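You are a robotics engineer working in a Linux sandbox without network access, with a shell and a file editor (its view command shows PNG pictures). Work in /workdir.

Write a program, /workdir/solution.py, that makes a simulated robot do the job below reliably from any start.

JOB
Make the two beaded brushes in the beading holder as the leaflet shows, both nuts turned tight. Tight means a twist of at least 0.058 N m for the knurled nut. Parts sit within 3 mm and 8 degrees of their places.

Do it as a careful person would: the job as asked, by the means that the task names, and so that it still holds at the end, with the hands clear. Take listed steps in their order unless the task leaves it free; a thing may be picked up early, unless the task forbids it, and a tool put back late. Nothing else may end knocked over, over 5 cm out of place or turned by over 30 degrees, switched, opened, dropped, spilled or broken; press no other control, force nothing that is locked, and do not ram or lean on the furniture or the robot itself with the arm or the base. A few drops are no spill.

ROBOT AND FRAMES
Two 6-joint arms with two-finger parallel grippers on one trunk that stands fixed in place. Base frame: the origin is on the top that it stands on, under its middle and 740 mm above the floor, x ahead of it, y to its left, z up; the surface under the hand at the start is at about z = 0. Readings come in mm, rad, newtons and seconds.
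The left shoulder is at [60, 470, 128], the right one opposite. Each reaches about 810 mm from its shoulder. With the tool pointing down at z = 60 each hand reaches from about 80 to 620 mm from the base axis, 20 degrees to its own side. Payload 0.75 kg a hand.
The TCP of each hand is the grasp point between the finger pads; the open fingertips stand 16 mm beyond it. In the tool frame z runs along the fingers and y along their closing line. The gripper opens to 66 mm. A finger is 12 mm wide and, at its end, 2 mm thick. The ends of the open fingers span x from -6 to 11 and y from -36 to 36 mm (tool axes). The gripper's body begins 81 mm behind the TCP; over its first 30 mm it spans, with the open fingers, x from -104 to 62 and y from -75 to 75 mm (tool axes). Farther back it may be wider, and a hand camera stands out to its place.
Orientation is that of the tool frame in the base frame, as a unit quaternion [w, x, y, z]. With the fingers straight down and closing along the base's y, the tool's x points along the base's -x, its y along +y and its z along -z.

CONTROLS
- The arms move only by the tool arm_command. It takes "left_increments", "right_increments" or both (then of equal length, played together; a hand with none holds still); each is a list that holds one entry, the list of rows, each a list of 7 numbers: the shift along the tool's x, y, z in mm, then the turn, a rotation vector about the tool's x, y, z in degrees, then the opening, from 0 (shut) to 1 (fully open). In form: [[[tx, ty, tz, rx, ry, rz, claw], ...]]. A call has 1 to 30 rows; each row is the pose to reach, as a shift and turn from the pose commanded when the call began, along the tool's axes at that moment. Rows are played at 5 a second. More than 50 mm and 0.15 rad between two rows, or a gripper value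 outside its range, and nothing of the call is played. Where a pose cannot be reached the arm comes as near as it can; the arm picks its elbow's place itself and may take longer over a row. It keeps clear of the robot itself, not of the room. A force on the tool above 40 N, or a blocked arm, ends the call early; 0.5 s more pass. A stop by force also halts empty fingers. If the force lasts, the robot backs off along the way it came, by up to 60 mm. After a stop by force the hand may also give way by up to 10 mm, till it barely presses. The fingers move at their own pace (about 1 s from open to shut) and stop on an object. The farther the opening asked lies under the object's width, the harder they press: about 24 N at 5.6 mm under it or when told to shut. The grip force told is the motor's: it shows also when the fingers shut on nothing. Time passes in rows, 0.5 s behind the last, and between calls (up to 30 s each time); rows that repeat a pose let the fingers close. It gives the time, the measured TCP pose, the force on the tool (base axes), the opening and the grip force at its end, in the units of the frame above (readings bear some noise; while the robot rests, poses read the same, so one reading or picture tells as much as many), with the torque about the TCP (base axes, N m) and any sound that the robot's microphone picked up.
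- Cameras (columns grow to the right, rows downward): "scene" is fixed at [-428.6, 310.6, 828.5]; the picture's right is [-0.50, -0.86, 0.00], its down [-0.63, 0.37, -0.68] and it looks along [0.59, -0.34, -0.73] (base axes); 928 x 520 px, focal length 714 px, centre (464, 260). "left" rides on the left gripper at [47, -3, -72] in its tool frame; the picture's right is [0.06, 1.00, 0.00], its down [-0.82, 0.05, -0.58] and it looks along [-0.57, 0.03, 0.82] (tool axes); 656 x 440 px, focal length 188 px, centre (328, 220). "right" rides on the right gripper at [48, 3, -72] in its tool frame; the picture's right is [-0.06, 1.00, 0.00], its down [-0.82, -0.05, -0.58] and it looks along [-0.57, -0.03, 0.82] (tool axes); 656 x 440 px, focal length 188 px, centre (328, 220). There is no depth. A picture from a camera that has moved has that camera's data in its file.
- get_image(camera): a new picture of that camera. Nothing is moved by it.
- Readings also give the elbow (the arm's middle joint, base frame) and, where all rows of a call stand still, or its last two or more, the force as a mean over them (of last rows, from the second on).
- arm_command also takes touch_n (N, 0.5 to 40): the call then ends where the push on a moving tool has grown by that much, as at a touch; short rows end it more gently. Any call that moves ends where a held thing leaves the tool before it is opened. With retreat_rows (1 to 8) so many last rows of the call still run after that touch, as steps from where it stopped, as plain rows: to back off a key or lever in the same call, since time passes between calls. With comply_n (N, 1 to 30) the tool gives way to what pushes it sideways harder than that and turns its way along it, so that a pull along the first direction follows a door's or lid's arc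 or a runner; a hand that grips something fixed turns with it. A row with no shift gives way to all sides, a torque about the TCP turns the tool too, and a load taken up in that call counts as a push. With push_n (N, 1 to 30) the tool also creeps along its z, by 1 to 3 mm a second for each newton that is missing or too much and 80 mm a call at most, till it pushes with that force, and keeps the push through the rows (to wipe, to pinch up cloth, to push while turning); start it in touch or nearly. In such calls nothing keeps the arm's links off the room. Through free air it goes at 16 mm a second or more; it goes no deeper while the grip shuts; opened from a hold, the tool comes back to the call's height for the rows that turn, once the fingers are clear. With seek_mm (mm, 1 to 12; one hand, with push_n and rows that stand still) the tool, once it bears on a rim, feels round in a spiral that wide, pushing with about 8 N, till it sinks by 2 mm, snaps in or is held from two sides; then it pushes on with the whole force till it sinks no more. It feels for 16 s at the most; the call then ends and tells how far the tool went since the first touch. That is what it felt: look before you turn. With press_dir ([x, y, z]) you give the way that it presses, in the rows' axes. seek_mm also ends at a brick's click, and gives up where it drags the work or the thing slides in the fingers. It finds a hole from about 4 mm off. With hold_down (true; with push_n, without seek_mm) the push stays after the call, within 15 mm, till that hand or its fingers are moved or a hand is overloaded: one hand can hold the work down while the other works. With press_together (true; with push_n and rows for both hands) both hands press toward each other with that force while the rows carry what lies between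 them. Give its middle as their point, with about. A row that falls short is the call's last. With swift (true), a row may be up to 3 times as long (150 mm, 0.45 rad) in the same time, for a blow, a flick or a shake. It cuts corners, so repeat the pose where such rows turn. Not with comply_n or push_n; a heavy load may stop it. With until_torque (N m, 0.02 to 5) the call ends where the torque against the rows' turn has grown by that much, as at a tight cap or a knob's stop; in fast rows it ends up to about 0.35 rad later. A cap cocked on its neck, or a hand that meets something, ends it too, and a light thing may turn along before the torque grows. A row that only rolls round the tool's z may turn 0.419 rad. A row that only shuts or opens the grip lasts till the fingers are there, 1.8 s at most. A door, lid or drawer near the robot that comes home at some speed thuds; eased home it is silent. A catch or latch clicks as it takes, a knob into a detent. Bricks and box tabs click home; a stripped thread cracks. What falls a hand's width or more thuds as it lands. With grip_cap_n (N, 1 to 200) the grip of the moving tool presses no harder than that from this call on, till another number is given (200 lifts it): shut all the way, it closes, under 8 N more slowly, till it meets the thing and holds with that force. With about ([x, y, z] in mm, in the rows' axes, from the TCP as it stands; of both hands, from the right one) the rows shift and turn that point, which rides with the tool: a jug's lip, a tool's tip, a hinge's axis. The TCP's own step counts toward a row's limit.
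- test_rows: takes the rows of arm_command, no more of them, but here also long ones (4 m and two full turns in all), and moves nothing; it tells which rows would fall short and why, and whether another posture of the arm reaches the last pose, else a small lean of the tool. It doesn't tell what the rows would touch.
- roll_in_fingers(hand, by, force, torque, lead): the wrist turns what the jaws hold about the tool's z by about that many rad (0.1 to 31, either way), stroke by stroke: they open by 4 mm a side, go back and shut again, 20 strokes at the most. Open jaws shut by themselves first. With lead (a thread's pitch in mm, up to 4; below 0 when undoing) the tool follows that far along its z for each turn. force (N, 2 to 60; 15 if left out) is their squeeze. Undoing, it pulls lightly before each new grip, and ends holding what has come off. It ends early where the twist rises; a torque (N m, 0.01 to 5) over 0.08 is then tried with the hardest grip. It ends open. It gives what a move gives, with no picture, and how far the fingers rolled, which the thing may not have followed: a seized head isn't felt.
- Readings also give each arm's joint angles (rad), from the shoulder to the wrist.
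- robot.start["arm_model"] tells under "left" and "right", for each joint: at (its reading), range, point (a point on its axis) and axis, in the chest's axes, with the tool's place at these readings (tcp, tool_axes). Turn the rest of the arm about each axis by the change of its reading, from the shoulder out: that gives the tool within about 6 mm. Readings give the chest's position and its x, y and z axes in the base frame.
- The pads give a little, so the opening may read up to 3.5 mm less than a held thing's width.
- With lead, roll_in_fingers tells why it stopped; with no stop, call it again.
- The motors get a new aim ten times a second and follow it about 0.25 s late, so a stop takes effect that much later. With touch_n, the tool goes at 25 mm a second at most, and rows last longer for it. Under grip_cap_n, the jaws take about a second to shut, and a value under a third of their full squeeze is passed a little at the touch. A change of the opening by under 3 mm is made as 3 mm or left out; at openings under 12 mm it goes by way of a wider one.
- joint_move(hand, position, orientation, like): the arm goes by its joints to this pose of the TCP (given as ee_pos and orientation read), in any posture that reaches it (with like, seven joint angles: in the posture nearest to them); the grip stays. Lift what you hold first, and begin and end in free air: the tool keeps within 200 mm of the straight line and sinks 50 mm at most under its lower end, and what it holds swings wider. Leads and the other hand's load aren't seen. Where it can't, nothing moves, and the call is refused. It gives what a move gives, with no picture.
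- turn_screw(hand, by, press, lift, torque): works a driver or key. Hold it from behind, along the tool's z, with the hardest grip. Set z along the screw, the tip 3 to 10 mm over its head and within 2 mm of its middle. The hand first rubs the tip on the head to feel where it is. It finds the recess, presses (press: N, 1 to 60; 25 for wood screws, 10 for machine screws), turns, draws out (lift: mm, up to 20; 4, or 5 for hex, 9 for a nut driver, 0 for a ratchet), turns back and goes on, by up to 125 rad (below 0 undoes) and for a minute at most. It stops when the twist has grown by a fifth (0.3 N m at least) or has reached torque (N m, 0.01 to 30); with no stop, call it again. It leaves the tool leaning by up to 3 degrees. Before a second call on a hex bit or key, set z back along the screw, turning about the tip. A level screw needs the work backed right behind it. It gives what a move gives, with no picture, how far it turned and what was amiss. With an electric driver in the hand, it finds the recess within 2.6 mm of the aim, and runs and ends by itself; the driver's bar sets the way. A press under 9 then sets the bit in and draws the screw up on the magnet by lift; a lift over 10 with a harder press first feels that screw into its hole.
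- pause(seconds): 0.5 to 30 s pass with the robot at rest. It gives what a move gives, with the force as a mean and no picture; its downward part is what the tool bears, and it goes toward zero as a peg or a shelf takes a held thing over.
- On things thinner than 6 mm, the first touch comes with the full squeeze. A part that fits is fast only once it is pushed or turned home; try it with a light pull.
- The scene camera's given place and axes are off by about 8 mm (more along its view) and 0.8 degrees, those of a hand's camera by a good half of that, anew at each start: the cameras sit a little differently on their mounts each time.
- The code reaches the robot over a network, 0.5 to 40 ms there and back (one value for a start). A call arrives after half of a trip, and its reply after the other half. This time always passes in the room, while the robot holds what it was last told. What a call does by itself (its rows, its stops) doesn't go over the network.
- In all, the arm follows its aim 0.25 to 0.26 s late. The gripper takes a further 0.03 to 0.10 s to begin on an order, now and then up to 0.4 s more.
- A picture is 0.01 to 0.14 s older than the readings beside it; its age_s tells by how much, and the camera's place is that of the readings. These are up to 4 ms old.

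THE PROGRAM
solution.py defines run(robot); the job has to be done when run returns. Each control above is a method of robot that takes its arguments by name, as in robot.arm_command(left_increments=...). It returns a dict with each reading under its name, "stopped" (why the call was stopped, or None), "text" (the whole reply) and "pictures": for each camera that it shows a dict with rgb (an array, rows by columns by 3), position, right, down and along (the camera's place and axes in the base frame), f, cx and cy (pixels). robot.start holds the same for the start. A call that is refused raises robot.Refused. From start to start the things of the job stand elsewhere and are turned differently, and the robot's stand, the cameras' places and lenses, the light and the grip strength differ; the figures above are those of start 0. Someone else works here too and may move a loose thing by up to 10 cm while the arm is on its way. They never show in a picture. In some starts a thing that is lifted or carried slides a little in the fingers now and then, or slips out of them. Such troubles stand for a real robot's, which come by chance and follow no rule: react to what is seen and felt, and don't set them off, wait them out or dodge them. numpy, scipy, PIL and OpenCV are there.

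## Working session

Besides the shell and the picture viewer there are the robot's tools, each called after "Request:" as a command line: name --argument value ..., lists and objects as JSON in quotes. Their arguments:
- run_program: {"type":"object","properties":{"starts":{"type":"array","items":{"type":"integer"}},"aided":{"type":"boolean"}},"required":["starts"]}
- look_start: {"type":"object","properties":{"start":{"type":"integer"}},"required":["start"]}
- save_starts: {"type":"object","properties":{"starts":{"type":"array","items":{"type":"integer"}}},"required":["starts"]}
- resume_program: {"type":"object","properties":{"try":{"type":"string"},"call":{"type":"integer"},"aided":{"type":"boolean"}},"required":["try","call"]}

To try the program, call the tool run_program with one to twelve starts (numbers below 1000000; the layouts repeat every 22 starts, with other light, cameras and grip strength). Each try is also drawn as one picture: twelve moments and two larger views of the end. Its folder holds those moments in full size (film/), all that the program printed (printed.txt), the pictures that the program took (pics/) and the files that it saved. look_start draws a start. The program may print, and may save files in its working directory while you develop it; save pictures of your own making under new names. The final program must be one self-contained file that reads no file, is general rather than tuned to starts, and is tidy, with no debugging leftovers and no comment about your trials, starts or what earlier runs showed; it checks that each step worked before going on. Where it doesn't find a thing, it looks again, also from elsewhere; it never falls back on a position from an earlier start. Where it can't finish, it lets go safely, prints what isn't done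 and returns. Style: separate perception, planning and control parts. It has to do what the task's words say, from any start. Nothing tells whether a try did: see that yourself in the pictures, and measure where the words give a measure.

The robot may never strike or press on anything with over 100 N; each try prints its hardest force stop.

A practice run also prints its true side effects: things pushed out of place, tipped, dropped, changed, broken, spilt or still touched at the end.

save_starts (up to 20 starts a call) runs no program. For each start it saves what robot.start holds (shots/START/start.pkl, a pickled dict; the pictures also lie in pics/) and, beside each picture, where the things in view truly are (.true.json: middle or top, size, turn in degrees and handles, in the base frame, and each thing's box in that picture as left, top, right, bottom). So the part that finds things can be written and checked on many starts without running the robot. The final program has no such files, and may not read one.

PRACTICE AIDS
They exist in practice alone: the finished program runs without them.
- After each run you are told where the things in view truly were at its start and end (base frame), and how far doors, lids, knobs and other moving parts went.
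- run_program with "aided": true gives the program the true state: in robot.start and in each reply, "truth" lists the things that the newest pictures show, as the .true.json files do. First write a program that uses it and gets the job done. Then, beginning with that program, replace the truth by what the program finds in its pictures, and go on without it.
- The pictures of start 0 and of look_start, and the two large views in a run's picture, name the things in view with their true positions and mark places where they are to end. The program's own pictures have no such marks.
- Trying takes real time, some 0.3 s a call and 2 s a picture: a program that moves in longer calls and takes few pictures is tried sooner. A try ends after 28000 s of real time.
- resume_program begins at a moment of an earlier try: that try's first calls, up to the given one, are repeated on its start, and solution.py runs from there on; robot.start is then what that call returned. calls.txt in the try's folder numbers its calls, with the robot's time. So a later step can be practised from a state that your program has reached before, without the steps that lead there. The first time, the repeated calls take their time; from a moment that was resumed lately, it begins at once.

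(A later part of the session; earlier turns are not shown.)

Request:
run_program --starts '[12,13,14,15,16,17,18,19,20,21]' --aided true

```text
start 12: the program ran to its end; ended at 1388 s after 911 calls; force stops 0; side effects: none; picture: runs/024_start12/film.png
truly, at the start (base frame, mm): pink blush brush middle [172.0, -247.0, 26.0], turned -90.0 degrees; pink round bead middle [243.0, -60.0, 9.0], turned -63.0 degrees; gold disc bead middle [285.0, 380.0, 5.0], turned -151.0 degrees; white cube bead middle [24.0, 212.0, 8.0], turned -102.0 degrees; purple barrel bead middle [210.0, 131.0, 18.0], turned 71.0 degrees; brown contour brush middle [172.0, -323.0, 26.0], turned -90.0 degrees; teal cube bead middle [264.0, 262.0, 8.0], turned -143.0 degrees; yellow barrel bead middle [143.0, 127.0, 18.0], turned -7.0 degrees; silver disc bead middle [248.0, 30.0, 5.0], turned -124.0 degrees; blue round bead middle [333.0, 348.0, 9.0], turned 179.0 degrees; knurled nut middle [-18.0, -192.0, 9.0], turned 90.0 degrees; knurled nut middle [262.0, -127.0, 9.0], turned -24.0 degrees; notebook middle [625.0, -620.0, 7.0], turned -95.0 degrees; red round bead middle [136.0, 225.0, 17.0], turned -90.0 degrees; green cube bead middle [194.0, 171.0, 16.0], turned -90.0 degrees; leaflet middle [439.0, 64.0, 133.0], turned -83.0 degrees
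truly, at the end (base frame, mm): pink blush brush middle [165.0, -7.0, 76.0], turned 97.0 degrees; pink round bead middle [165.0, -7.0, 81.0], turned -62.0 degrees; gold disc bead middle [165.0, -7.0, 95.0], turned 131.0 degrees; white cube bead middle [165.0, -7.0, 108.0], turned -107.0 degrees; purple barrel bead middle [165.0, -7.0, 126.0], turned 51.0 degrees; brown contour brush middle [166.0, -92.0, 76.0], turned -89.0 degrees; teal cube bead middle [166.0, -92.0, 80.0], turned 9.0 degrees; yellow barrel bead middle [166.0, -92.0, 98.0], turned -34.0 degrees; silver disc bead middle [166.0, -91.0, 113.0], turned -118.0 degrees; blue round bead middle [166.0, -91.0, 127.0], turned 118.0 degrees; knurled nut middle [166.0, -92.0, 144.0], turned 107.0 degrees; knurled nut middle [165.0, -7.0, 144.0], turned -144.0 degrees; red round bead middle [136.0, 225.0, 17.0], turned -90.0 degrees; green cube bead middle [194.0, 171.0, 16.0], turned -90.0 degrees; notebook middle [625.0, -620.0, 7.0], turned -95.0 degrees; leaflet middle [439.0, 64.0, 133.0], turned -83.0 degrees
Trouble with the brown contour brush: the fingers have missed the brown contour brush.
Trouble with the teal cube bead: out of reach.
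Trouble with the yellow barrel bead: the yellow barrel bead isn't where it was.
Not done: the cube on the left brush may not be square with the holder; the cube on the right brush may not be square with the holder.
calls 911 clock 1388 real 1523

start 13: the program ran to its end; ended at 1399 s after 848 calls; force stops 0; side effects: none; picture: runs/024_start13/film.png
truly, at the start (base frame, mm): pink blush brush middle [172.0, -147.0, 26.0], turned -90.0 degrees; pink round bead middle [35.0, 176.0, 9.0], turned -66.0 degrees; gold disc bead middle [225.0, 160.0, 5.0], turned -165.0 degrees; white cube bead middle [233.0, -18.0, 8.0], turned -3.0 degrees; purple barrel bead middle [240.0, 306.0, 10.0], turned 75.0 degrees; brown contour brush middle [172.0, -223.0, 26.0], turned -90.0 degrees; teal cube bead middle [398.0, 448.0, 8.0], turned 26.0 degrees; yellow barrel bead middle [67.0, 297.0, 10.0], turned 75.0 degrees; silver disc bead middle [153.0, 383.0, 13.0], turned -157.0 degrees; blue round bead middle [281.0, 414.0, 9.0], turned 148.0 degrees; knurled nut middle [24.0, -334.0, 9.0], turned 99.0 degrees; notebook middle [625.0, -520.0, 7.0], turned -95.0 degrees; green cube bead middle [194.0, 271.0, 16.0], turned -90.0 degrees; red round bead middle [136.0, 325.0, 17.0], turned -90.0 degrees; leaflet middle [416.0, -58.0, 133.0], turned -74.0 degrees
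truly, at the end (base frame, mm): pink blush brush middle [165.0, 91.0, 76.0], turned 93.0 degrees; pink round bead middle [165.0, 91.0, 81.0], turned -49.0 degrees; gold disc bead middle [165.0, 91.0, 95.0], turned -174.0 degrees; white cube bead middle [165.0, 92.0, 108.0], turned -4.0 degrees; purple barrel bead middle [165.0, 91.0, 126.0], turned 54.0 degrees; brown contour brush middle [166.0, 7.0, 76.0], turned 89.0 degrees; teal cube bead middle [166.0, 7.0, 80.0], turned -83.0 degrees; yellow barrel bead middle [166.0, 7.0, 98.0], turned 78.0 degrees; silver disc bead middle [166.0, 7.0, 113.0], turned -138.0 degrees; blue round bead middle [166.0, 7.0, 127.0], turned 69.0 degrees; knurled nut middle [166.0, 7.0, 144.0], turned 23.0 degrees; knurled nut middle [165.0, 91.0, 144.0], turned -103.0 degrees; red round bead middle [136.0, 325.0, 17.0], turned -90.0 degrees; green cube bead middle [194.0, 271.0, 16.0], turned -90.0 degrees; notebook middle [625.0, -520.0, 7.0], turned -95.0 degrees; leaflet middle [416.0, -58.0, 133.0], turned -74.0 degrees
Not done: the cube on the right brush may not be square with the holder.
calls 848 clock 1399 real 1539

start 14: the program ran to its end; ended at 812 s after 426 calls; force stops 4, the hardest at 40 N; side effects: none; picture: runs/024_start14/film.png
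truly, at the start (base frame, mm): pink blush brush middle [128.0, 147.0, 26.0], turned 90.0 degrees; pink round bead middle [327.0, -393.0, 9.0], turned 120.0 degrees; gold disc bead middle [42.0, -73.0, 5.0], turned -105.0 degrees; white cube bead middle [3.0, -193.0, 8.0], turned -47.0 degrees; purple barrel bead middle [338.0, -252.0, 10.0], turned 93.0 degrees; brown contour brush middle [128.0, 223.0, 26.0], turned 90.0 degrees; teal cube bead middle [264.0, -166.0, 8.0], turned -6.0 degrees; silver disc bead middle [285.0, 18.0, 5.0], turned -94.0 degrees; blue round bead middle [43.0, -234.0, 9.0], turned 66.0 degrees; knurled nut middle [129.0, 357.0, 9.0], turned 163.0 degrees; knurled nut middle [11.0, 156.0, 9.0], turned 114.0 degrees; red round bead middle [164.0, -325.0, 17.0], turned 90.0 degrees; green cube bead middle [106.0, -271.0, 16.0], turned 90.0 degrees
truly, at the end (base frame, mm): pink blush brush middle [136.0, -91.0, 76.0], turned 88.0 degrees; pink round bead middle [136.0, -92.0, 81.0], turned 177.0 degrees; gold disc bead middle [136.0, -91.0, 95.0], turned -120.0 degrees; white cube bead middle [3.0, -193.0, 8.0], turned -47.0 degrees; purple barrel bead middle [338.0, -252.0, 10.0], turned 93.0 degrees; brown contour brush middle [136.0, -9.0, 76.0], turned 90.0 degrees; teal cube bead middle [136.0, -9.0, 80.0], turned 10.0 degrees; yellow barrel bead middle [88.0, 3.0, 10.0], turned -20.0 degrees; silver disc bead middle [285.0, 18.0, 5.0], turned -94.0 degrees; blue round bead middle [43.0, -234.0, 9.0], turned 66.0 degrees; knurled nut middle [129.0, 357.0, 9.0], turned 163.0 degrees; knurled nut middle [11.0, 156.0, 9.0], turned 114.0 degrees; red round bead middle [164.0, -325.0, 17.0], turned 90.0 degrees; green cube bead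 middle [106.0, -271.0, 16.0], turned 90.0 degrees
Giving up: the yellow barrel bead can't be brought to its place.
Not done: yellow barrel bead (right); white cube bead (left); silver disc bead (right); purple barrel bead (left); blue round bead (right); knurled nut (left); knurled nut (right).
calls 426 clock 812 real 780

start 15: the program ran to its end; ended at 1470 s after 990 calls; force stops 0; side effects: none; picture: runs/024_start15/film.png
truly, at the start (base frame, mm): pink blush brush middle [172.0, -247.0, 26.0], turned -90.0 degrees; pink round bead middle [144.0, 309.0, 17.0], turned 123.0 degrees; gold disc bead middle [34.0, 169.0, 5.0], turned 98.0 degrees; white cube bead middle [391.0, 173.0, 8.0], turned 64.0 degrees; purple barrel bead middle [259.0, -41.0, 10.0], turned 120.0 degrees; brown contour brush middle [172.0, -323.0, 26.0], turned -90.0 degrees; teal cube bead middle [323.0, 284.0, 8.0], turned -20.0 degrees; yellow barrel bead middle [68.0, 311.0, 10.0], turned 134.0 degrees; silver disc bead middle [317.0, 412.0, 5.0], turned 139.0 degrees; blue round bead middle [227.0, 50.0, 9.0], turned 117.0 degrees; knurled nut middle [-28.0, -343.0, 9.0], turned -128.0 degrees; knurled nut middle [245.0, -167.0, 9.0], turned -35.0 degrees; leaflet middle [450.0, -108.0, 133.0], turned -99.0 degrees; green cube bead middle [194.0, 171.0, 16.0], turned -90.0 degrees; red round bead middle [136.0, 225.0, 17.0], turned -90.0 degrees
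truly, at the end (base frame, mm): pink blush brush middle [165.0, -8.0, 76.0], turned 91.0 degrees; pink round bead middle [165.0, -8.0, 81.0], turned 103.0 degrees; gold disc bead middle [166.0, -8.0, 95.0], turned 105.0 degrees; white cube bead middle [166.0, -8.0, 108.0], turned 10.0 degrees; purple barrel bead middle [165.0, -8.0, 126.0], turned 126.0 degrees; brown contour brush middle [166.0, -91.0, 76.0], turned -88.0 degrees; teal cube bead middle [166.0, -91.0, 80.0], turned 0.0 degrees; yellow barrel bead middle [166.0, -91.0, 98.0], turned -72.0 degrees; silver disc bead middle [166.0, -91.0, 113.0], turned 45.0 degrees; blue round bead middle [166.0, -91.0, 127.0], turned 129.0 degrees; knurled nut middle [166.0, -91.0, 144.0], turned 81.0 degrees; knurled nut middle [165.0, -8.0, 144.0], turned -119.0 degrees; red round bead middle [136.0, 225.0, 17.0], turned -90.0 degrees; green cube bead middle [194.0, 171.0, 16.0], turned -90.0 degrees; leaflet middle [450.0, -108.0, 133.0], turned -99.0 degrees; notebook middle [625.0, -620.0, 7.0], turned -95.0 degrees
Trouble with the knurled nut: the way down isn't free.
Trouble with the knurled nut: the way down isn't free.
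Trouble with the knurled nut: the way down isn't free.
Trouble with the knurled nut: the way down isn't free.
Trouble with the knurled nut: the way down isn't free.
Trouble with the knurled nut: the way down isn't free.
Trouble with the knurled nut: the way down isn't free.
Trouble with the knurled nut: the way down isn't free.
Trouble with the knurled nut: the knurled nut doesn't go in as it is held.
Not done: the cube on the left brush may not be square with the holder.
calls 990 clock 1470 real 1634

start 16: the program ran to its end; ended at 1272 s after 860 calls; force stops 0; side effects: none; picture: runs/024_start16/film.png
truly, at the start (base frame, mm): pink blush brush middle [172.0, -247.0, 26.0], turned -90.0 degrees; pink round bead middle [163.0, 122.0, 17.0], turned 1.0 degrees; gold disc bead middle [47.0, 173.0, 5.0], turned 56.0 degrees; white cube bead middle [151.0, 281.0, 16.0], turned 28.0 degrees; purple barrel bead middle [21.0, 76.0, 10.0], turned -106.0 degrees; brown contour brush middle [172.0, -323.0, 26.0], turned -90.0 degrees; teal cube bead middle [22.0, 228.0, 8.0], turned 71.0 degrees; yellow barrel bead middle [71.0, -73.0, 10.0], turned 10.0 degrees; silver disc bead middle [243.0, -163.0, 5.0], turned 21.0 degrees; blue round bead middle [317.0, 129.0, 9.0], turned 111.0 degrees; knurled nut middle [320.0, -74.0, 9.0], turned -35.0 degrees; knurled nut middle [256.0, -95.0, 9.0], turned 58.0 degrees; notebook middle [625.0, -620.0, 7.0], turned -95.0 degrees; red round bead middle [136.0, 225.0, 17.0], turned -90.0 degrees; green cube bead middle [194.0, 171.0, 16.0], turned -90.0 degrees
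truly, at the end (base frame, mm): pink blush brush middle [166.0, -8.0, 76.0], turned 91.0 degrees; pink round bead middle [166.0, -8.0, 81.0], turned 0.0 degrees; gold disc bead middle [166.0, -8.0, 95.0], turned 71.0 degrees; white cube bead middle [166.0, -8.0, 108.0], turned 1.0 degrees; purple barrel bead middle [166.0, -8.0, 126.0], turned -129.0 degrees; brown contour brush middle [165.0, -93.0, 76.0], turned -92.0 degrees; teal cube bead middle [165.0, -93.0, 80.0], turned -178.0 degrees; yellow barrel bead middle [165.0, -93.0, 98.0], turned -27.0 degrees; silver disc bead middle [165.0, -93.0, 113.0], turned 32.0 degrees; blue round bead middle [166.0, -93.0, 127.0], turned 71.0 degrees; knurled nut middle [166.0, -8.0, 144.0], turned 55.0 degrees; knurled nut middle [165.0, -93.0, 144.0], turned -129.0 degrees; red round bead middle [136.0, 225.0, 17.0], turned -90.0 degrees; green cube bead middle [194.0, 171.0, 16.0], turned -90.0 degrees; notebook middle [625.0, -620.0, 7.0], turned -95.0 degrees; magnifying glass middle [665.0, 500.0, 9.0], turned -70.0 degrees
Trouble with the teal cube bead: out of reach.
Trouble with the purple barrel bead: the fingers don't get down beside it.
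Both brushes are made.
calls 860 clock 1272 real 1415

start 17: the program ran to its end; ended at 1085 s after 702 calls; force stops 0; side effects: none; picture: runs/024_start17/film.png
truly, at the start (base frame, mm): pink blush brush middle [172.0, -197.0, 26.0], turned -90.0 degrees; pink round bead middle [25.0, 335.0, 9.0], turned 148.0 degrees; gold disc bead middle [356.0, 384.0, 5.0], turned -70.0 degrees; white cube bead middle [229.0, 21.0, 8.0], turned 153.0 degrees; purple barrel bead middle [178.0, 168.0, 18.0], turned 90.0 degrees; brown contour brush middle [172.0, -273.0, 26.0], turned -90.0 degrees; teal cube bead middle [57.0, 272.0, 8.0], turned -2.0 degrees; yellow barrel bead middle [336.0, 199.0, 10.0], turned -84.0 degrees; silver disc bead middle [378.0, 198.0, 5.0], turned 176.0 degrees; blue round bead middle [179.0, 342.0, 17.0], turned -12.0 degrees; knurled nut middle [150.0, -354.0, 9.0], turned 61.0 degrees; knurled nut middle [55.0, -181.0, 9.0], turned -82.0 degrees; notebook middle [625.0, -570.0, 7.0], turned -95.0 degrees; red round bead middle [136.0, 275.0, 17.0], turned -90.0 degrees; green cube bead middle [194.0, 221.0, 16.0], turned -90.0 degrees; leaflet middle [470.0, -73.0, 133.0], turned -97.0 degrees
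truly, at the end (base frame, mm): pink blush brush middle [165.0, 43.0, 76.0], turned 94.0 degrees; pink round bead middle [166.0, 42.0, 81.0], turned -109.0 degrees; gold disc bead middle [165.0, 42.0, 95.0], turned -127.0 degrees; white cube bead middle [165.0, 42.0, 108.0], turned 176.0 degrees; purple barrel bead middle [165.0, 42.0, 126.0], turned 107.0 degrees; brown contour brush middle [166.0, -41.0, 76.0], turned 91.0 degrees; teal cube bead middle [166.0, -41.0, 80.0], turned 0.0 degrees; yellow barrel bead middle [166.0, -41.0, 98.0], turned -89.0 degrees; silver disc bead middle [166.0, -42.0, 113.0], turned 167.0 degrees; blue round bead middle [166.0, -42.0, 127.0], turned -144.0 degrees; knurled nut middle [166.0, -41.0, 144.0], turned -137.0 degrees; knurled nut middle [165.0, 43.0, 144.0], turned -166.0 degrees; red round bead middle [136.0, 275.0, 17.0], turned -90.0 degrees; green cube bead middle [194.0, 221.0, 16.0], turned -90.0 degrees; notebook middle [625.0, -570.0, 7.0], turned -95.0 degrees; leaflet middle [470.0, -73.0, 133.0], turned -97.0 degrees
Both brushes are made.
calls 702 clock 1085 real 1246

start 18: the program ran to its end; ended at 1101 s after 692 calls; force stops 0; side effects: none; picture: runs/024_start18/film.png
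truly, at the start (base frame, mm): pink blush brush middle [172.0, -147.0, 26.0], turned -90.0 degrees; pink round bead middle [231.0, 42.0, 9.0], turned 163.0 degrees; gold disc bead middle [332.0, 335.0, 5.0], turned 80.0 degrees; white cube bead middle [97.0, -21.0, 8.0], turned -37.0 degrees; purple barrel bead middle [6.0, 318.0, 10.0], turned -55.0 degrees; brown contour brush middle [172.0, -223.0, 26.0], turned -90.0 degrees; teal cube bead middle [291.0, 486.0, 8.0], turned 155.0 degrees; yellow barrel bead middle [-1.0, 242.0, 10.0], turned -30.0 degrees; silver disc bead middle [40.0, 104.0, 5.0], turned -42.0 degrees; blue round bead middle [159.0, 378.0, 17.0], turned -70.0 degrees; knurled nut middle [22.0, -78.0, 9.0], turned -10.0 degrees; knurled nut middle [243.0, -7.0, 9.0], turned -50.0 degrees; notebook middle [625.0, -520.0, 7.0], turned -95.0 degrees; green cube bead middle [194.0, 271.0, 16.0], turned -90.0 degrees; red round bead middle [136.0, 325.0, 17.0], turned -90.0 degrees; leaflet middle [458.0, -56.0, 133.0], turned -82.0 degrees
truly, at the end (base frame, mm): pink blush brush middle [166.0, 92.0, 76.0], turned 93.0 degrees; pink round bead middle [165.0, 92.0, 81.0], turned 161.0 degrees; gold disc bead middle [165.0, 92.0, 95.0], turned 35.0 degrees; white cube bead middle [165.0, 92.0, 108.0], turned -2.0 degrees; purple barrel bead middle [165.0, 92.0, 126.0], turned -16.0 degrees; brown contour brush middle [165.0, 8.0, 76.0], turned 92.0 degrees; teal cube bead middle [165.0, 9.0, 80.0], turned 87.0 degrees; silver disc bead middle [165.0, 9.0, 113.0], turned -14.0 degrees; blue round bead middle [165.0, 9.0, 127.0], turned -27.0 degrees; knurled nut middle [166.0, 92.0, 144.0], turned -66.0 degrees; knurled nut middle [165.0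, 8.0, 144.0], turned 165.0 degrees; red round bead middle [136.0, 325.0, 17.0], turned -90.0 degrees; green cube bead middle [194.0, 271.0, 16.0], turned -90.0 degrees; notebook middle [625.0, -520.0, 7.0], turned -95.0 degrees
Both brushes are made.
calls 692 clock 1101 real 1265

start 19: the program ran to its end; ended at 1098 s after 683 calls; force stops 0; side effects: none; picture: runs/024_start19/film.png
truly, at the start (base frame, mm): pink blush brush middle [172.0, -147.0, 26.0], turned -90.0 degrees; pink round bead middle [260.0, 111.0, 9.0], turned 175.0 degrees; gold disc bead middle [279.0, 338.0, 5.0], turned 26.0 degrees; white cube bead middle [272.0, 56.0, 8.0], turned 32.0 degrees; purple barrel bead middle [259.0, 215.0, 10.0], turned 28.0 degrees; brown contour brush middle [172.0, -223.0, 26.0], turned -90.0 degrees; teal cube bead middle [47.0, 276.0, 8.0], turned 66.0 degrees; yellow barrel bead middle [126.0, 263.0, 18.0], turned 27.0 degrees; silver disc bead middle [327.0, 194.0, 5.0], turned 2.0 degrees; blue round bead middle [313.0, 258.0, 9.0], turned -39.0 degrees; knurled nut middle [-7.0, -283.0, 9.0], turned 77.0 degrees; knurled nut middle [42.0, -254.0, 9.0], turned 177.0 degrees; notebook middle [625.0, -520.0, 7.0], turned -95.0 degrees; green cube bead middle [194.0, 271.0, 16.0], turned -90.0 degrees; red round bead middle [136.0, 325.0, 17.0], turned -90.0 degrees; leaflet middle [416.0, -61.0, 133.0], turned -88.0 degrees
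truly, at the end (base frame, mm): pink blush brush middle [165.0, 92.0, 76.0], turned 91.0 degrees; gold disc bead middle [165.0, 92.0, 95.0], turned -27.0 degrees; white cube bead middle [165.0, 92.0, 108.0], turned 0.0 degrees; purple barrel bead middle [165.0, 92.0, 126.0], turned 21.0 degrees; brown contour brush middle [165.0, 8.0, 76.0], turned 98.0 degrees; teal cube bead middle [165.0, 8.0, 80.0], turned 71.0 degrees; yellow barrel bead middle [165.0, 8.0, 98.0], turned 35.0 degrees; silver disc bead middle [165.0, 8.0, 113.0], turned -23.0 degrees; blue round bead middle [165.0, 8.0, 127.0], turned -66.0 degrees; knurled nut middle [165.0, 92.0, 144.0], turned 43.0 degrees; knurled nut middle [165.0, 8.0, 144.0], turned -33.0 degrees; red round bead middle [136.0, 325.0, 17.0], turned -90.0 degrees; green cube bead middle [194.0, 271.0, 16.0], turned -90.0 degrees; notebook middle [625.0, -520.0, 7.0], turned -95.0 degrees; leaflet middle [416.0, -61.0, 133.0], turned -88.0 degrees
Not done: the cube on the right brush may not be square with the holder.
calls 683 clock 1098 real 1255

start 20: the program ran to its end; ended at 1535 s after 1020 calls; force stops 0; side effects: none; picture: runs/024_start20/film.png
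truly, at the start (base frame, mm): pink blush brush middle [172.0, -247.0, 26.0], turned -90.0 degrees; pink round bead middle [268.0, -43.0, 9.0], turned 79.0 degrees; gold disc bead middle [286.0, 413.0, 5.0], turned -115.0 degrees; white cube bead middle [87.0, -24.0, 8.0], turned -177.0 degrees; purple barrel bead middle [142.0, 104.0, 18.0], turned 151.0 degrees; brown contour brush middle [172.0, -323.0, 26.0], turned -90.0 degrees; teal cube bead middle [232.0, 386.0, 8.0], turned -65.0 degrees; yellow barrel bead middle [274.0, 328.0, 10.0], turned 21.0 degrees; silver disc bead middle [315.0, 27.0, 5.0], turned 128.0 degrees; blue round bead middle [253.0, 274.0, 9.0], turned -25.0 degrees; knurled nut middle [304.0, -252.0, 9.0], turned 22.0 degrees; knurled nut middle [306.0, -120.0, 9.0], turned 103.0 degrees; green cube bead middle [194.0, 171.0, 16.0], turned -90.0 degrees; red round bead middle [136.0, 225.0, 17.0], turned -90.0 degrees; notebook middle [625.0, -620.0, 7.0], turned -95.0 degrees; leaflet middle [489.0, -45.0, 133.0], turned -82.0 degrees
truly, at the end (base frame, mm): pink blush brush middle [165.0, -7.0, 76.0], turned 91.0 degrees; pink round bead middle [166.0, -7.0, 81.0], turned 89.0 degrees; gold disc bead middle [165.0, -8.0, 95.0], turned -165.0 degrees; white cube bead middle [166.0, -8.0, 108.0], turned -171.0 degrees; purple barrel bead middle [166.0, -8.0, 126.0], turned 145.0 degrees; brown contour brush middle [165.0, -92.0, 76.0], turned -88.0 degrees; teal cube bead middle [165.0, -92.0, 80.0], turned -1.0 degrees; silver disc bead middle [165.0, -92.0, 113.0], turned 125.0 degrees; blue round bead middle [165.0, -92.0, 127.0], turned -103.0 degrees; knurled nut middle [165.0, -7.0, 144.0], turned -27.0 degrees; knurled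 nut middle [165.0, -92.0, 144.0], turned -69.0 degrees; red round bead middle [136.0, 225.0, 17.0], turned -90.0 degrees; green cube bead middle [194.0, 171.0, 16.0], turned -90.0 degrees; notebook middle [625.0, -620.0, 7.0], turned -95.0 degrees
Trouble with the teal cube bead: out of reach.
Not done: the cube on the left brush may not be square with the holder.
calls 1020 clock 1535 real 1804

start 21: the program ran to its end; ended at 1731 s after 1033 calls; force stops 0; side effects: none; picture: runs/024_start21/film.png
truly, at the start (base frame, mm): pink blush brush middle [122.0, -247.0, 26.0], turned -90.0 degrees; pink round bead middle [179.0, -53.0, 9.0], turned 3.0 degrees; gold disc bead middle [244.0, -94.0, 5.0], turned -157.0 degrees; white cube bead middle [196.0, 138.0, 8.0], turned -92.0 degrees; purple barrel bead middle [69.0, 47.0, 10.0], turned 71.0 degrees; brown contour brush middle [122.0, -323.0, 26.0], turned -90.0 degrees; teal cube bead middle [143.0, 72.0, 8.0], turned -31.0 degrees; yellow barrel bead middle [176.0, -170.0, 10.0], turned -78.0 degrees; silver disc bead middle [-81.0, 331.0, 5.0], turned -144.0 degrees; blue round bead middle [195.0, 36.0, 9.0], turned 179.0 degrees; knurled nut middle [196.0, -397.0, 9.0], turned 21.0 degrees; knurled nut middle [202.0, -124.0, 9.0], turned -105.0 degrees; leaflet middle [433.0, -25.0, 133.0], turned -101.0 degrees; green cube bead middle [144.0, 171.0, 16.0], turned -90.0 degrees; red round bead middle [86.0, 225.0, 17.0], turned -90.0 degrees
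truly, at the end (base frame, mm): pink blush brush middle [116.0, -7.0, 76.0], turned 91.0 degrees; pink round bead middle [115.0, -8.0, 81.0], turned 15.0 degrees; gold disc bead middle [116.0, -7.0, 95.0], turned -148.0 degrees; white cube bead middle [116.0, -7.0, 108.0], turned 13.0 degrees; purple barrel bead middle [116.0, -7.0, 126.0], turned 82.0 degrees; brown contour brush middle [115.0, -92.0, 76.0], turned 91.0 degrees; teal cube bead middle [114.0, -92.0, 80.0], turned -4.0 degrees; yellow barrel bead middle [114.0, -92.0, 98.0], turned -66.0 degrees; silver disc bead middle [114.0, -93.0, 113.0], turned 16.0 degrees; blue round bead middle [114.0, -93.0, 127.0], turned -177.0 degrees; knurled nut middle [116.0, -7.0, 144.0], turned -105.0 degrees; knurled nut middle [115.0, -92.0, 144.0], turned 113.0 degrees; red round bead middle [86.0, 225.0, 17.0], turned -90.0 degrees; green cube bead middle [144.0, 171.0, 16.0], turned -90.0 degrees; notebook middle [575.0, -620.0, 7.0], turned -95.0 degrees; magnifying glass middle [615.0, 500.0, 9.0], turned -70.0 degrees
Trouble with the knurled nut: the way down isn't free.
Trouble with the knurled nut: the way down isn't free.
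Trouble with the knurled nut: the way down isn't free.
Trouble with the knurled nut: the way down isn't free.
Trouble with the knurled nut: the way down isn't free.
Trouble with the knurled nut: the way down isn't free.
Trouble with the knurled nut: the way down isn't free.
Trouble with the knurled nut: the way down isn't free.
Not done: the cube on the left brush may not be square with the holder.
calls 1033 clock 1731 real 2041
```

```bash
cd /workdir && ls && ls runs | tail -15 && wc -l src/*.py && cat e8.py x_skew.py
```

```text
build.py
calib.pkl
devhook.py
dv.py
e1.py
e2.py
e3.py
e4.py
e5.py
e6.py
e7.py
e8.py
e9.py
fx.pkl
kin.pkl
load.py
old
pics
plot.py
runs
sheet.py
shots
solution.py
src
start0
t1.py
t10.py
t11.py
t12.py
t13.py
t14.py
t15.py
t16.py
t17.py
t18.py
t19.py
t2.py
t20.py
t21.py
t22.py
t23.py
t24.py
t25.py
t26.py
t27.py
t28.py
t29.py
t3.py
t30.py
t31.py
t32.py
t33.py
t34.py
t35.py
t4.py
t5.py
t6.py
t7.py
t8.py
t9.py
v
x_skew.py
022_start0
022_start1
022_start2
023_start0
023_start1
024_start12
024_start13
024_start14
024_start15
024_start16
024_start17
024_start18
024_start19
024_start20
024_start21
   167 src/00_head.py
   144 src/10_facts.py
   102 src/20_kinematics.py
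   146 src/30_vision.py
   216 src/32_station.py
   276 src/34_parts.py
    54 src/35_stack.py
   151 src/36_stock.py
    81 src/38_layout.py
   178 src/40_paths.py
   154 src/42_grasps.py
   186 src/44_planner.py
   208 src/50_control.py
   100 src/60_bench.py
   122 src/62_finder.py
   230 src/64_handling.py
   137 src/66_nut.py
   124 src/68_job.py
  2776 total
def show(T): return f'{place(T).round(1)} yaw {heading(-axis_of(T,0))/DEG:.0f} slant {180-slant(axis_of(T,2))/DEG:.0f}'
def g6(a,b): return (gap(a,b)*[1,1,1,57.3,57.3,57.3]).round(1)
def cur():
    for c in _D.calls[::-1]:
        if c[0]=='get_image' : return c[2].get('truth') or []
    return []
def tru(kind,p,far=60):
    c=carry(p,[UP*8.5*(kind.shape is BRUSH)])[0]; T=[t for t in cur() if t['name'] in KINDS and length(c-t['centre'])<far]
    if not T: return 'no truth'
    t=min(T,key=lambda t:length(c-t['centre'])+8*(t['name']!=kind.name))
    return ('' if t['name']==kind.name else 'WRONG '+t['name'])+f" true-est {(t['centre']-c).round(1)} yaw {t['yaw']:.0f}/{heading(axis_of(p,0))/DEG:.0f} tilt {t['tilt']}/{slant(axis_of(p,2))/DEG:.0f}"
def ms(m): return 'None' if m is None else f'{m.kind.name} {place(m.pose).round(1)} o {m.outline:.2f} b {m.bore:.2f} {tru(m.kind,m.pose)}'
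def stk(side,names=('brush','cube','nut')):
    p=place(_D.job.layout.seat(side,0))
    return [(t['name'][:5],round(t['centre'][2]),round(wrap(t['yaw'],90))) for t in cur() if t['name'] in KINDS and any(n in t['name'] for n in names) and length((t['centre']-p)[:2])<15]
G=globals()
def _insp(r,f,t):
    note('inspect',thing=t,result=copy(r)); log('inspect',t.kind.name,place(t.pose).round(),'->',r and f'{r.kind.name} {place(r.pose).round(1)} q {r.quality:.2f} {tru(r.kind,r.pose)}')
_wrap(Finder,'inspect',_insp)
_wrap(Finder,'search',lambda r,f,radius=0: log('search',r,f.focus.round(),f.coverage.seen.mean().round(2)))
_wrap(Finder,'__init__',lambda r,f,*a: log('stock',[(t.kind.name,place(t.pose).round().tolist(),round(float(t.quality),2)) for t in f.stock.things]))
def _again(r,v,k,p,fl): note('again',thing=k,pose=p,floor=fl,match=r); log('again',ms(r),r and g6(p,r.pose))
_wrap(G,'find_again',_again)
def _held(r,v,k,g):
    a=_D.arm; note('held',thing=k,guess=g,pose=r,tool=a.tool); log('held',None if r is None else g6(shift(*place(g)),r@inverse(g)@shift(*place(g))),'w',a.width,'blind:',tru(k,a.tool@g))
_wrap(G,'find_held',_held)
_wrap(Arm,'look',lambda r,a:setattr(_D,'arm',a))
def _has(r,s,v,lv): note('mounted',side=s.side,level=lv,result=r); log('mounted',s.side,lv,r,tru(RECIPE[s.side][lv],s.seat(lv)))
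_wrap(Stack,'has',_has)
_wrap(Stack,'offset',lambda r,s,*a: log('offset',r.round(1)))
def _along(r,s,a,b): note('along',side=s.side,station=s.station,result=r); log('along',r,stk(s.side))
_wrap(Stack,'comes_along',_along)
def _cm(r,s,vs): note('cubeview',side=s.side,station=s.station,count=len(vs)); log('cube',len(vs),f'skew {s.skew(r)/DEG:.1f} o {r.outline:.2f}',stk(s.side))
_wrap(Stack,'cube_match',_cm)
_wrap(Handling,'__init__',lambda r,h,b,f,t,tr: log('==',t.kind.name,tr.hand,f'cost {tr.cost:.0f}',tr.target.side,'take',show(tr.take),'put',show(tr.put)))
_wrap(Handling,'sinks',lambda r,h,top,d,l: log('PROBE',h.kind.name,r,h.arm.miss(top).round(1),h.arm.reply[h.arm.name+'_wrist_force'][2]))
_wrap(Planner,'cube_turning',lambda r,p,*a: log('== cube turning',a,r and (r.hand,round(r.cost),show(r.take))))
_wrap(Arm,'grip',lambda r,a,o,**k: log('grip',round(o,1),r) if o<13 else None)
def _roll(r,a,ang,per_row=.4,**k):
    if abs(ang)>.1:
        if per_row!=.4: log('  roll',round(ang,2),'wrist',a.wrist.round(2),'twist',a.twist().round(2))
    else: _D.tw.append(round(float(a.twist()),2))
_D.tw=[]
_wrap(Arm,'roll',_roll)
def _tw(r,s): log('twists',r,round(s.friction,3),_D.tw[-8:],len(_D.tw)); _D.tw=[]
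_wrap(Screwing,'fine_stroke',_tw)
_wrap(Job,'prepare',lambda r,j: checkpoint(j,'prep'))
_wrap(Job,'__init__',lambda r,j,rb: setattr(_D,'job',j))
_old_step=Job.do_step
def _step(j,side,level):
    _D.job=j; checkpoint(j,f'{side}{level}'); _old_step(j,side,level)
Job.do_step=_step
def print(*a): log('PRINT',*a); _print(*a)
def dev_main(robot):
    if 'RESUME' not in G: return _real_run(robot)
    job=restore(RESUME); job.build(); job.withdraw(); print(job.report())
# dev: cubes are mounted askew on purpose, and the squaring is steered by the truth
_rng=np.random.default_rng(int(time.time()*1000)%100000); _sk={s:_rng.choice([-1,1])*_rng.uniform(5,22)*DEG for s in RECIPE}
_fi=Handling.feel_in
def _fi2(h,goal,*a):
    if h.shape is CUBE: goal=goal@turn(Z,_sk[h.target.side])
    return _fi(h,goal,*a)
Handling.feel_in=_fi2
def _skew(f,side):
    stack,views=f.layout.stack(side),[]
    for sl in (50,50,60):
        v=f.look_at(place(stack.seat(CUBE_LEVELS[side])),105,sl*DEG,views)
        if v: views.append(v); stack.cube_match(views[-2:])
    return wrap(_D.truth[RECIPE[side][CUBE_LEVELS[side]].name]['yaw'],90)*DEG
Finder.cube_skew=_skew
```

```bash
cd /workdir && cat src/66_nut.py src/68_job.py
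```

```text
# ======================================================================================================
# JOB: turning what is on a rod
# ======================================================================================================

class Screwing:
    """Turns the nut on one brush. The brush turns along with it, as far as its socket lets it."""
    AIMED_TWIST = 1.8 * TIGHT_TWIST
    FINE_STEP = 0.08
    OPENING = NUT.width + 19

    def __init__(self, bench, finder, side):
        self.bench, self.finder, self.side = bench, finder, side
        hand, self.centre = bench.planner.screwing_arm(side)
        self.arm, self.friction = bench.arms[hand], None

    def tool_at(self, wrist):
        """The upright tool round the nut, with the wrist at an angle."""
        posture = self.arm.chain.solve(self.centre)
        posture[5] = self.arm.chain.mirror * wrist
        return self.arm.chain.tool(posture)

    @contextmanager
    def at_nut(self):
        """Has the hand round the nut for a while."""
        arm = self.arm
        arm.opening = self.OPENING
        self.bench.go(arm, arm.chain.solve(shift(z=HOVER) @ self.tool_at(0.0)))
        if self.friction is None:
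            self.friction = np.mean([self.step() for _ in range(8)][1:])
        try:
            arm.glide(self.tool_at(arm.wrist), 0.3)
            yield
        finally:
            self.let_go()

    def let_go(self):
        """Opens the fingers wide and draws them up, once it is sure that the nut doesn't cling to one."""
        arm, down = self.arm, self.arm.tool
        for opening in (50.0, FULL_OPENING):
            arm.grip(opening)
            if not self.finder.lifts_stack(arm, self.side):
                break
            arm.glide(down, 0.15, learn=False)
        arm.glide(shift(z=HOVER) @ down)

    def step(self):
        """Turns on a little and gives the twist then, with the wrist's friction in it."""
        self.arm.roll(self.FINE_STEP)
        return self.arm.twist()

    def regrip(self, wrist):
        arm = self.arm
        arm.grip(self.OPENING)
        arm.restore_aim()
        arm.roll(wrist - arm.wrist)
        arm.settle(self.tool_at(wrist), 0.7, 1.2)
        if not NUT.width - 4 < arm.grip(0.0) < NUT.width + 2:
            raise Trouble("the fingers don't find the nut")

    def stroke(self):
        """One long stroke; tells whether it met resistance."""
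        self.regrip(-STROKE / 2)
        try:
            self.arm.roll(STROKE, 0.25, until_torque=0.04)
        except Interrupted:
            return True
        return False

    def fine_stroke(self):
        """Turns on in small steps; tells whether the twist has got to its aim."""
        self.regrip(-1.5)
        twists = []
        for _ in range(32):
            twists.append(self.step() - self.friction)
            if len(twists) > 2 and np.mean(twists[-3:]) > self.AIMED_TWIST:
                return True
        return False

    def tighten(self, yaw=0.0, is_down=False):
        """Runs the nut down and tightens it, then turns the brush back from its stop to a yaw."""
        with self.at_nut():
            for number in range(12):
                if ((is_down and number == 0) or self.stroke()) and self.fine_stroke():
                    self.arm.roll(-SOCKET_PLAY - self.AIMED_TWIST / WRIST_STIFFNESS - yaw, 0.1)
                    return
            raise Trouble("the nut doesn't get tight")

    def loosen(self):
        """Frees the beads, which leaves the brush at its anticlockwise stop."""
        with self.at_nut():
            self.regrip(1.0)
            self.arm.roll(-1.9, 0.15)


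class Squaring:
    """Sets the cube on a finished brush square with the holder. A small skew is shared between the cube
    and the brush; for a larger one the cube is turned on the rod, under a loosened nut."""
    GOOD, SHARED, MOST_YAW = 4.5 * DEG, 8 * DEG, 6 * DEG

    def __init__(self, screwing):
        self.screwing, self.bench, self.finder, self.side = screwing, screwing.bench, screwing.finder, screwing.side

    def run(self):
        """Tells whether the cube has ended square."""
        yaw, skew = 0.0, self.finder.cube_skew(self.side)
        for _ in range(4):
            if abs(skew) < self.GOOD:
                break
            on_rod = skew - yaw
            is_turned = abs(on_rod) > self.SHARED and self.turn_cube(on_rod)
            yaw = 0.0 if is_turned else np.clip(-on_rod / 2, -self.MOST_YAW, self.MOST_YAW)
            self.screwing.tighten(yaw, is_down=True)
            skew = self.finder.cube_skew(self.side)
        return abs(skew) < 7 * DEG

    def turn_cube(self, on_rod):
        """Turns the cube back by its skew against the brush; tells whether an arm could do so."""
        transfer = self.bench.planner.cube_turning(self.side, SOCKET_PLAY + on_rod, SOCKET_PLAY)
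        if transfer is None:
            return False
        self.screwing.loosen()
        arm, take = self.bench.arms[transfer.hand], transfer.take
        arm.opening = SIDE_OPENING
        try:
            self.bench.go(arm, arm.chain.solve(shift(z=SIDE_HOVER) @ take))
        except Interrupted:
            return False
        try:
            arm.glide(shift(z=10) @ take)
            arm.glide(take, 0.2)
            arm.settle(take, 0.8, 1.2)
            arm.grip(CUBE.width - 4)
            arm.glide(transfer.put, 0.15, learn=False)
        finally:
            arm.grip(SIDE_OPENING)
            arm.glide(shift(z=SIDE_HOVER) @ arm.tool)
        return True
# ======================================================================================================
# JOB: the leaflet's steps
# ======================================================================================================

class Job:
    ATTEMPTS = 16

    def __init__(self, robot):
        self.bench, self.finder = Bench(robot), None
        self.to_do, self.faults = list(STEPS), []

    @property
    def layout(self):
        return self.bench.layout

    def run(self):
        self.prepare()
        self.build()

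    def prepare(self):
        self.finder = Finder(self.bench, self.bench.survey())
        self.clear_round_holder()

    def build(self):
        while self.to_do:
            self.do_step(*self.to_do[0])
            self.to_do.pop(0)
        self.faults += [f"the {side} brush doesn't stand in the holder with its nut on"
                        for side in RECIPE if not self.finder.is_mounted(side, NUT_LEVEL)]

    def clear_round_holder(self):
        """Moves the parts to a roomier place that the rods would hem in."""
        while self.finder.search(radius=140):
            pass
        steps = {RECIPE[side][level]: (side, level) for side, level in STEPS if level}
        for seen in list(self.layout.stock.things):
            if seen.kind in steps and seen in self.layout.stock.things and self.bench.planner.is_hemmed_in(seen):
                thing = self.finder.inspect(seen)
                if thing and thing.kind in steps and self.bench.planner.is_hemmed_in(thing):
                    self.move(thing, self.bench.planner.relay(thing, *steps[thing.kind], self.finder.coverage.shown), None)

    def do_step(self, side, level):
        self.bring_to_seat(side, level)
        if level == NUT_LEVEL:
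            self.fasten(side)

    def bring_to_seat(self, side, level):
        kind, self.bench.planner.shunned = RECIPE[side][level], []
        for _ in range(self.ATTEMPTS):
            thing = self.finder.locate(kind)
            transfer = self.bench.planner.next_move(thing, side, level, self.finder.coverage.shown)
            if self.move(thing, transfer, (side, level)) and self.is_seated(side, level, self.bench.arms[transfer.hand].look()):
                return
        raise Trouble(f"the {kind.name} can't be brought to its place")

    def move(self, thing, transfer, step):
        """Carries out a transfer; tells whether the thing may have got to its seat."""
        if transfer is None:
            self.layout.stock.forget(thing)
            return False
        handling, side = Handling(self.bench, self.finder, thing, transfer), transfer.target.side
        try:
            handling.take()
            if side:
                handling.mount(*step)
            else:
                handling.set_down()
            return side is not None
        except Trouble as trouble:
            print(f"Trouble with the {thing.kind.name}: {trouble}.")
            has_left, spot = handling.was_taken and not handling.is_holding, place(handling.arm.tool)
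            if has_left or isinstance(trouble, Lost):
                self.finder.miss(spot)
            else:
                self.bench.planner.shunned.append(transfer.take)
            handling.back_off()
            return has_left and side is not None and length((spot - place(self.layout.seat(*step)))[:2]) < 40

    def is_seated(self, side, level, view=None):
        """Looks whether a part is at its seat, and takes note of that."""
        self.layout.levels[side] = level + 1
        if self.finder.is_mounted(side, level, view):
            return True
        self.layout.levels[side] = max(level, 1)
        self.finder.miss(place(self.layout.seat(side, level)))
        return False

    def fasten(self, side):
        """Tightens a nut that sits on its rod, with the cube under it square."""
        for attempt in range(4):
            screwing = Screwing(self.bench, self.finder, side)
            try:
                screwing.tighten()
                if attempt == 3 or not Squaring(screwing).run():
                    self.faults.append(f"the cube on the {side} brush may not be square with the holder")
                return
            except Trouble as trouble:
                print(f"Trouble with the {side} nut: {trouble}.")
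                if not self.is_seated(side, NUT_LEVEL):
                    self.bring_to_seat(side, NUT_LEVEL)
        raise Trouble(f"the {side} nut can't be tightened")

    def withdraw(self):
        """Takes the hands clear of the work."""
        for arm in sorted(self.bench.arms.values(), key=self.bench.is_parked) if self.layout else ():
            try:
                self.bench.park(arm)
            except Interrupted:
                with suppress(Interrupted):
                    self.bench.rise(arm)

    def report(self):
        left = [f"{RECIPE[side][level].name} ({side})" for side, level in self.to_do] + self.faults
        return "Not done: " + "; ".join(left) + "." if left else "Both brushes are made."


def run(robot):
    job = Job(robot)
    try:
        job.run()
    except Trouble as trouble:
        print(f"Giving up: {trouble}.")
    job.withdraw()
    print(job.report())
```

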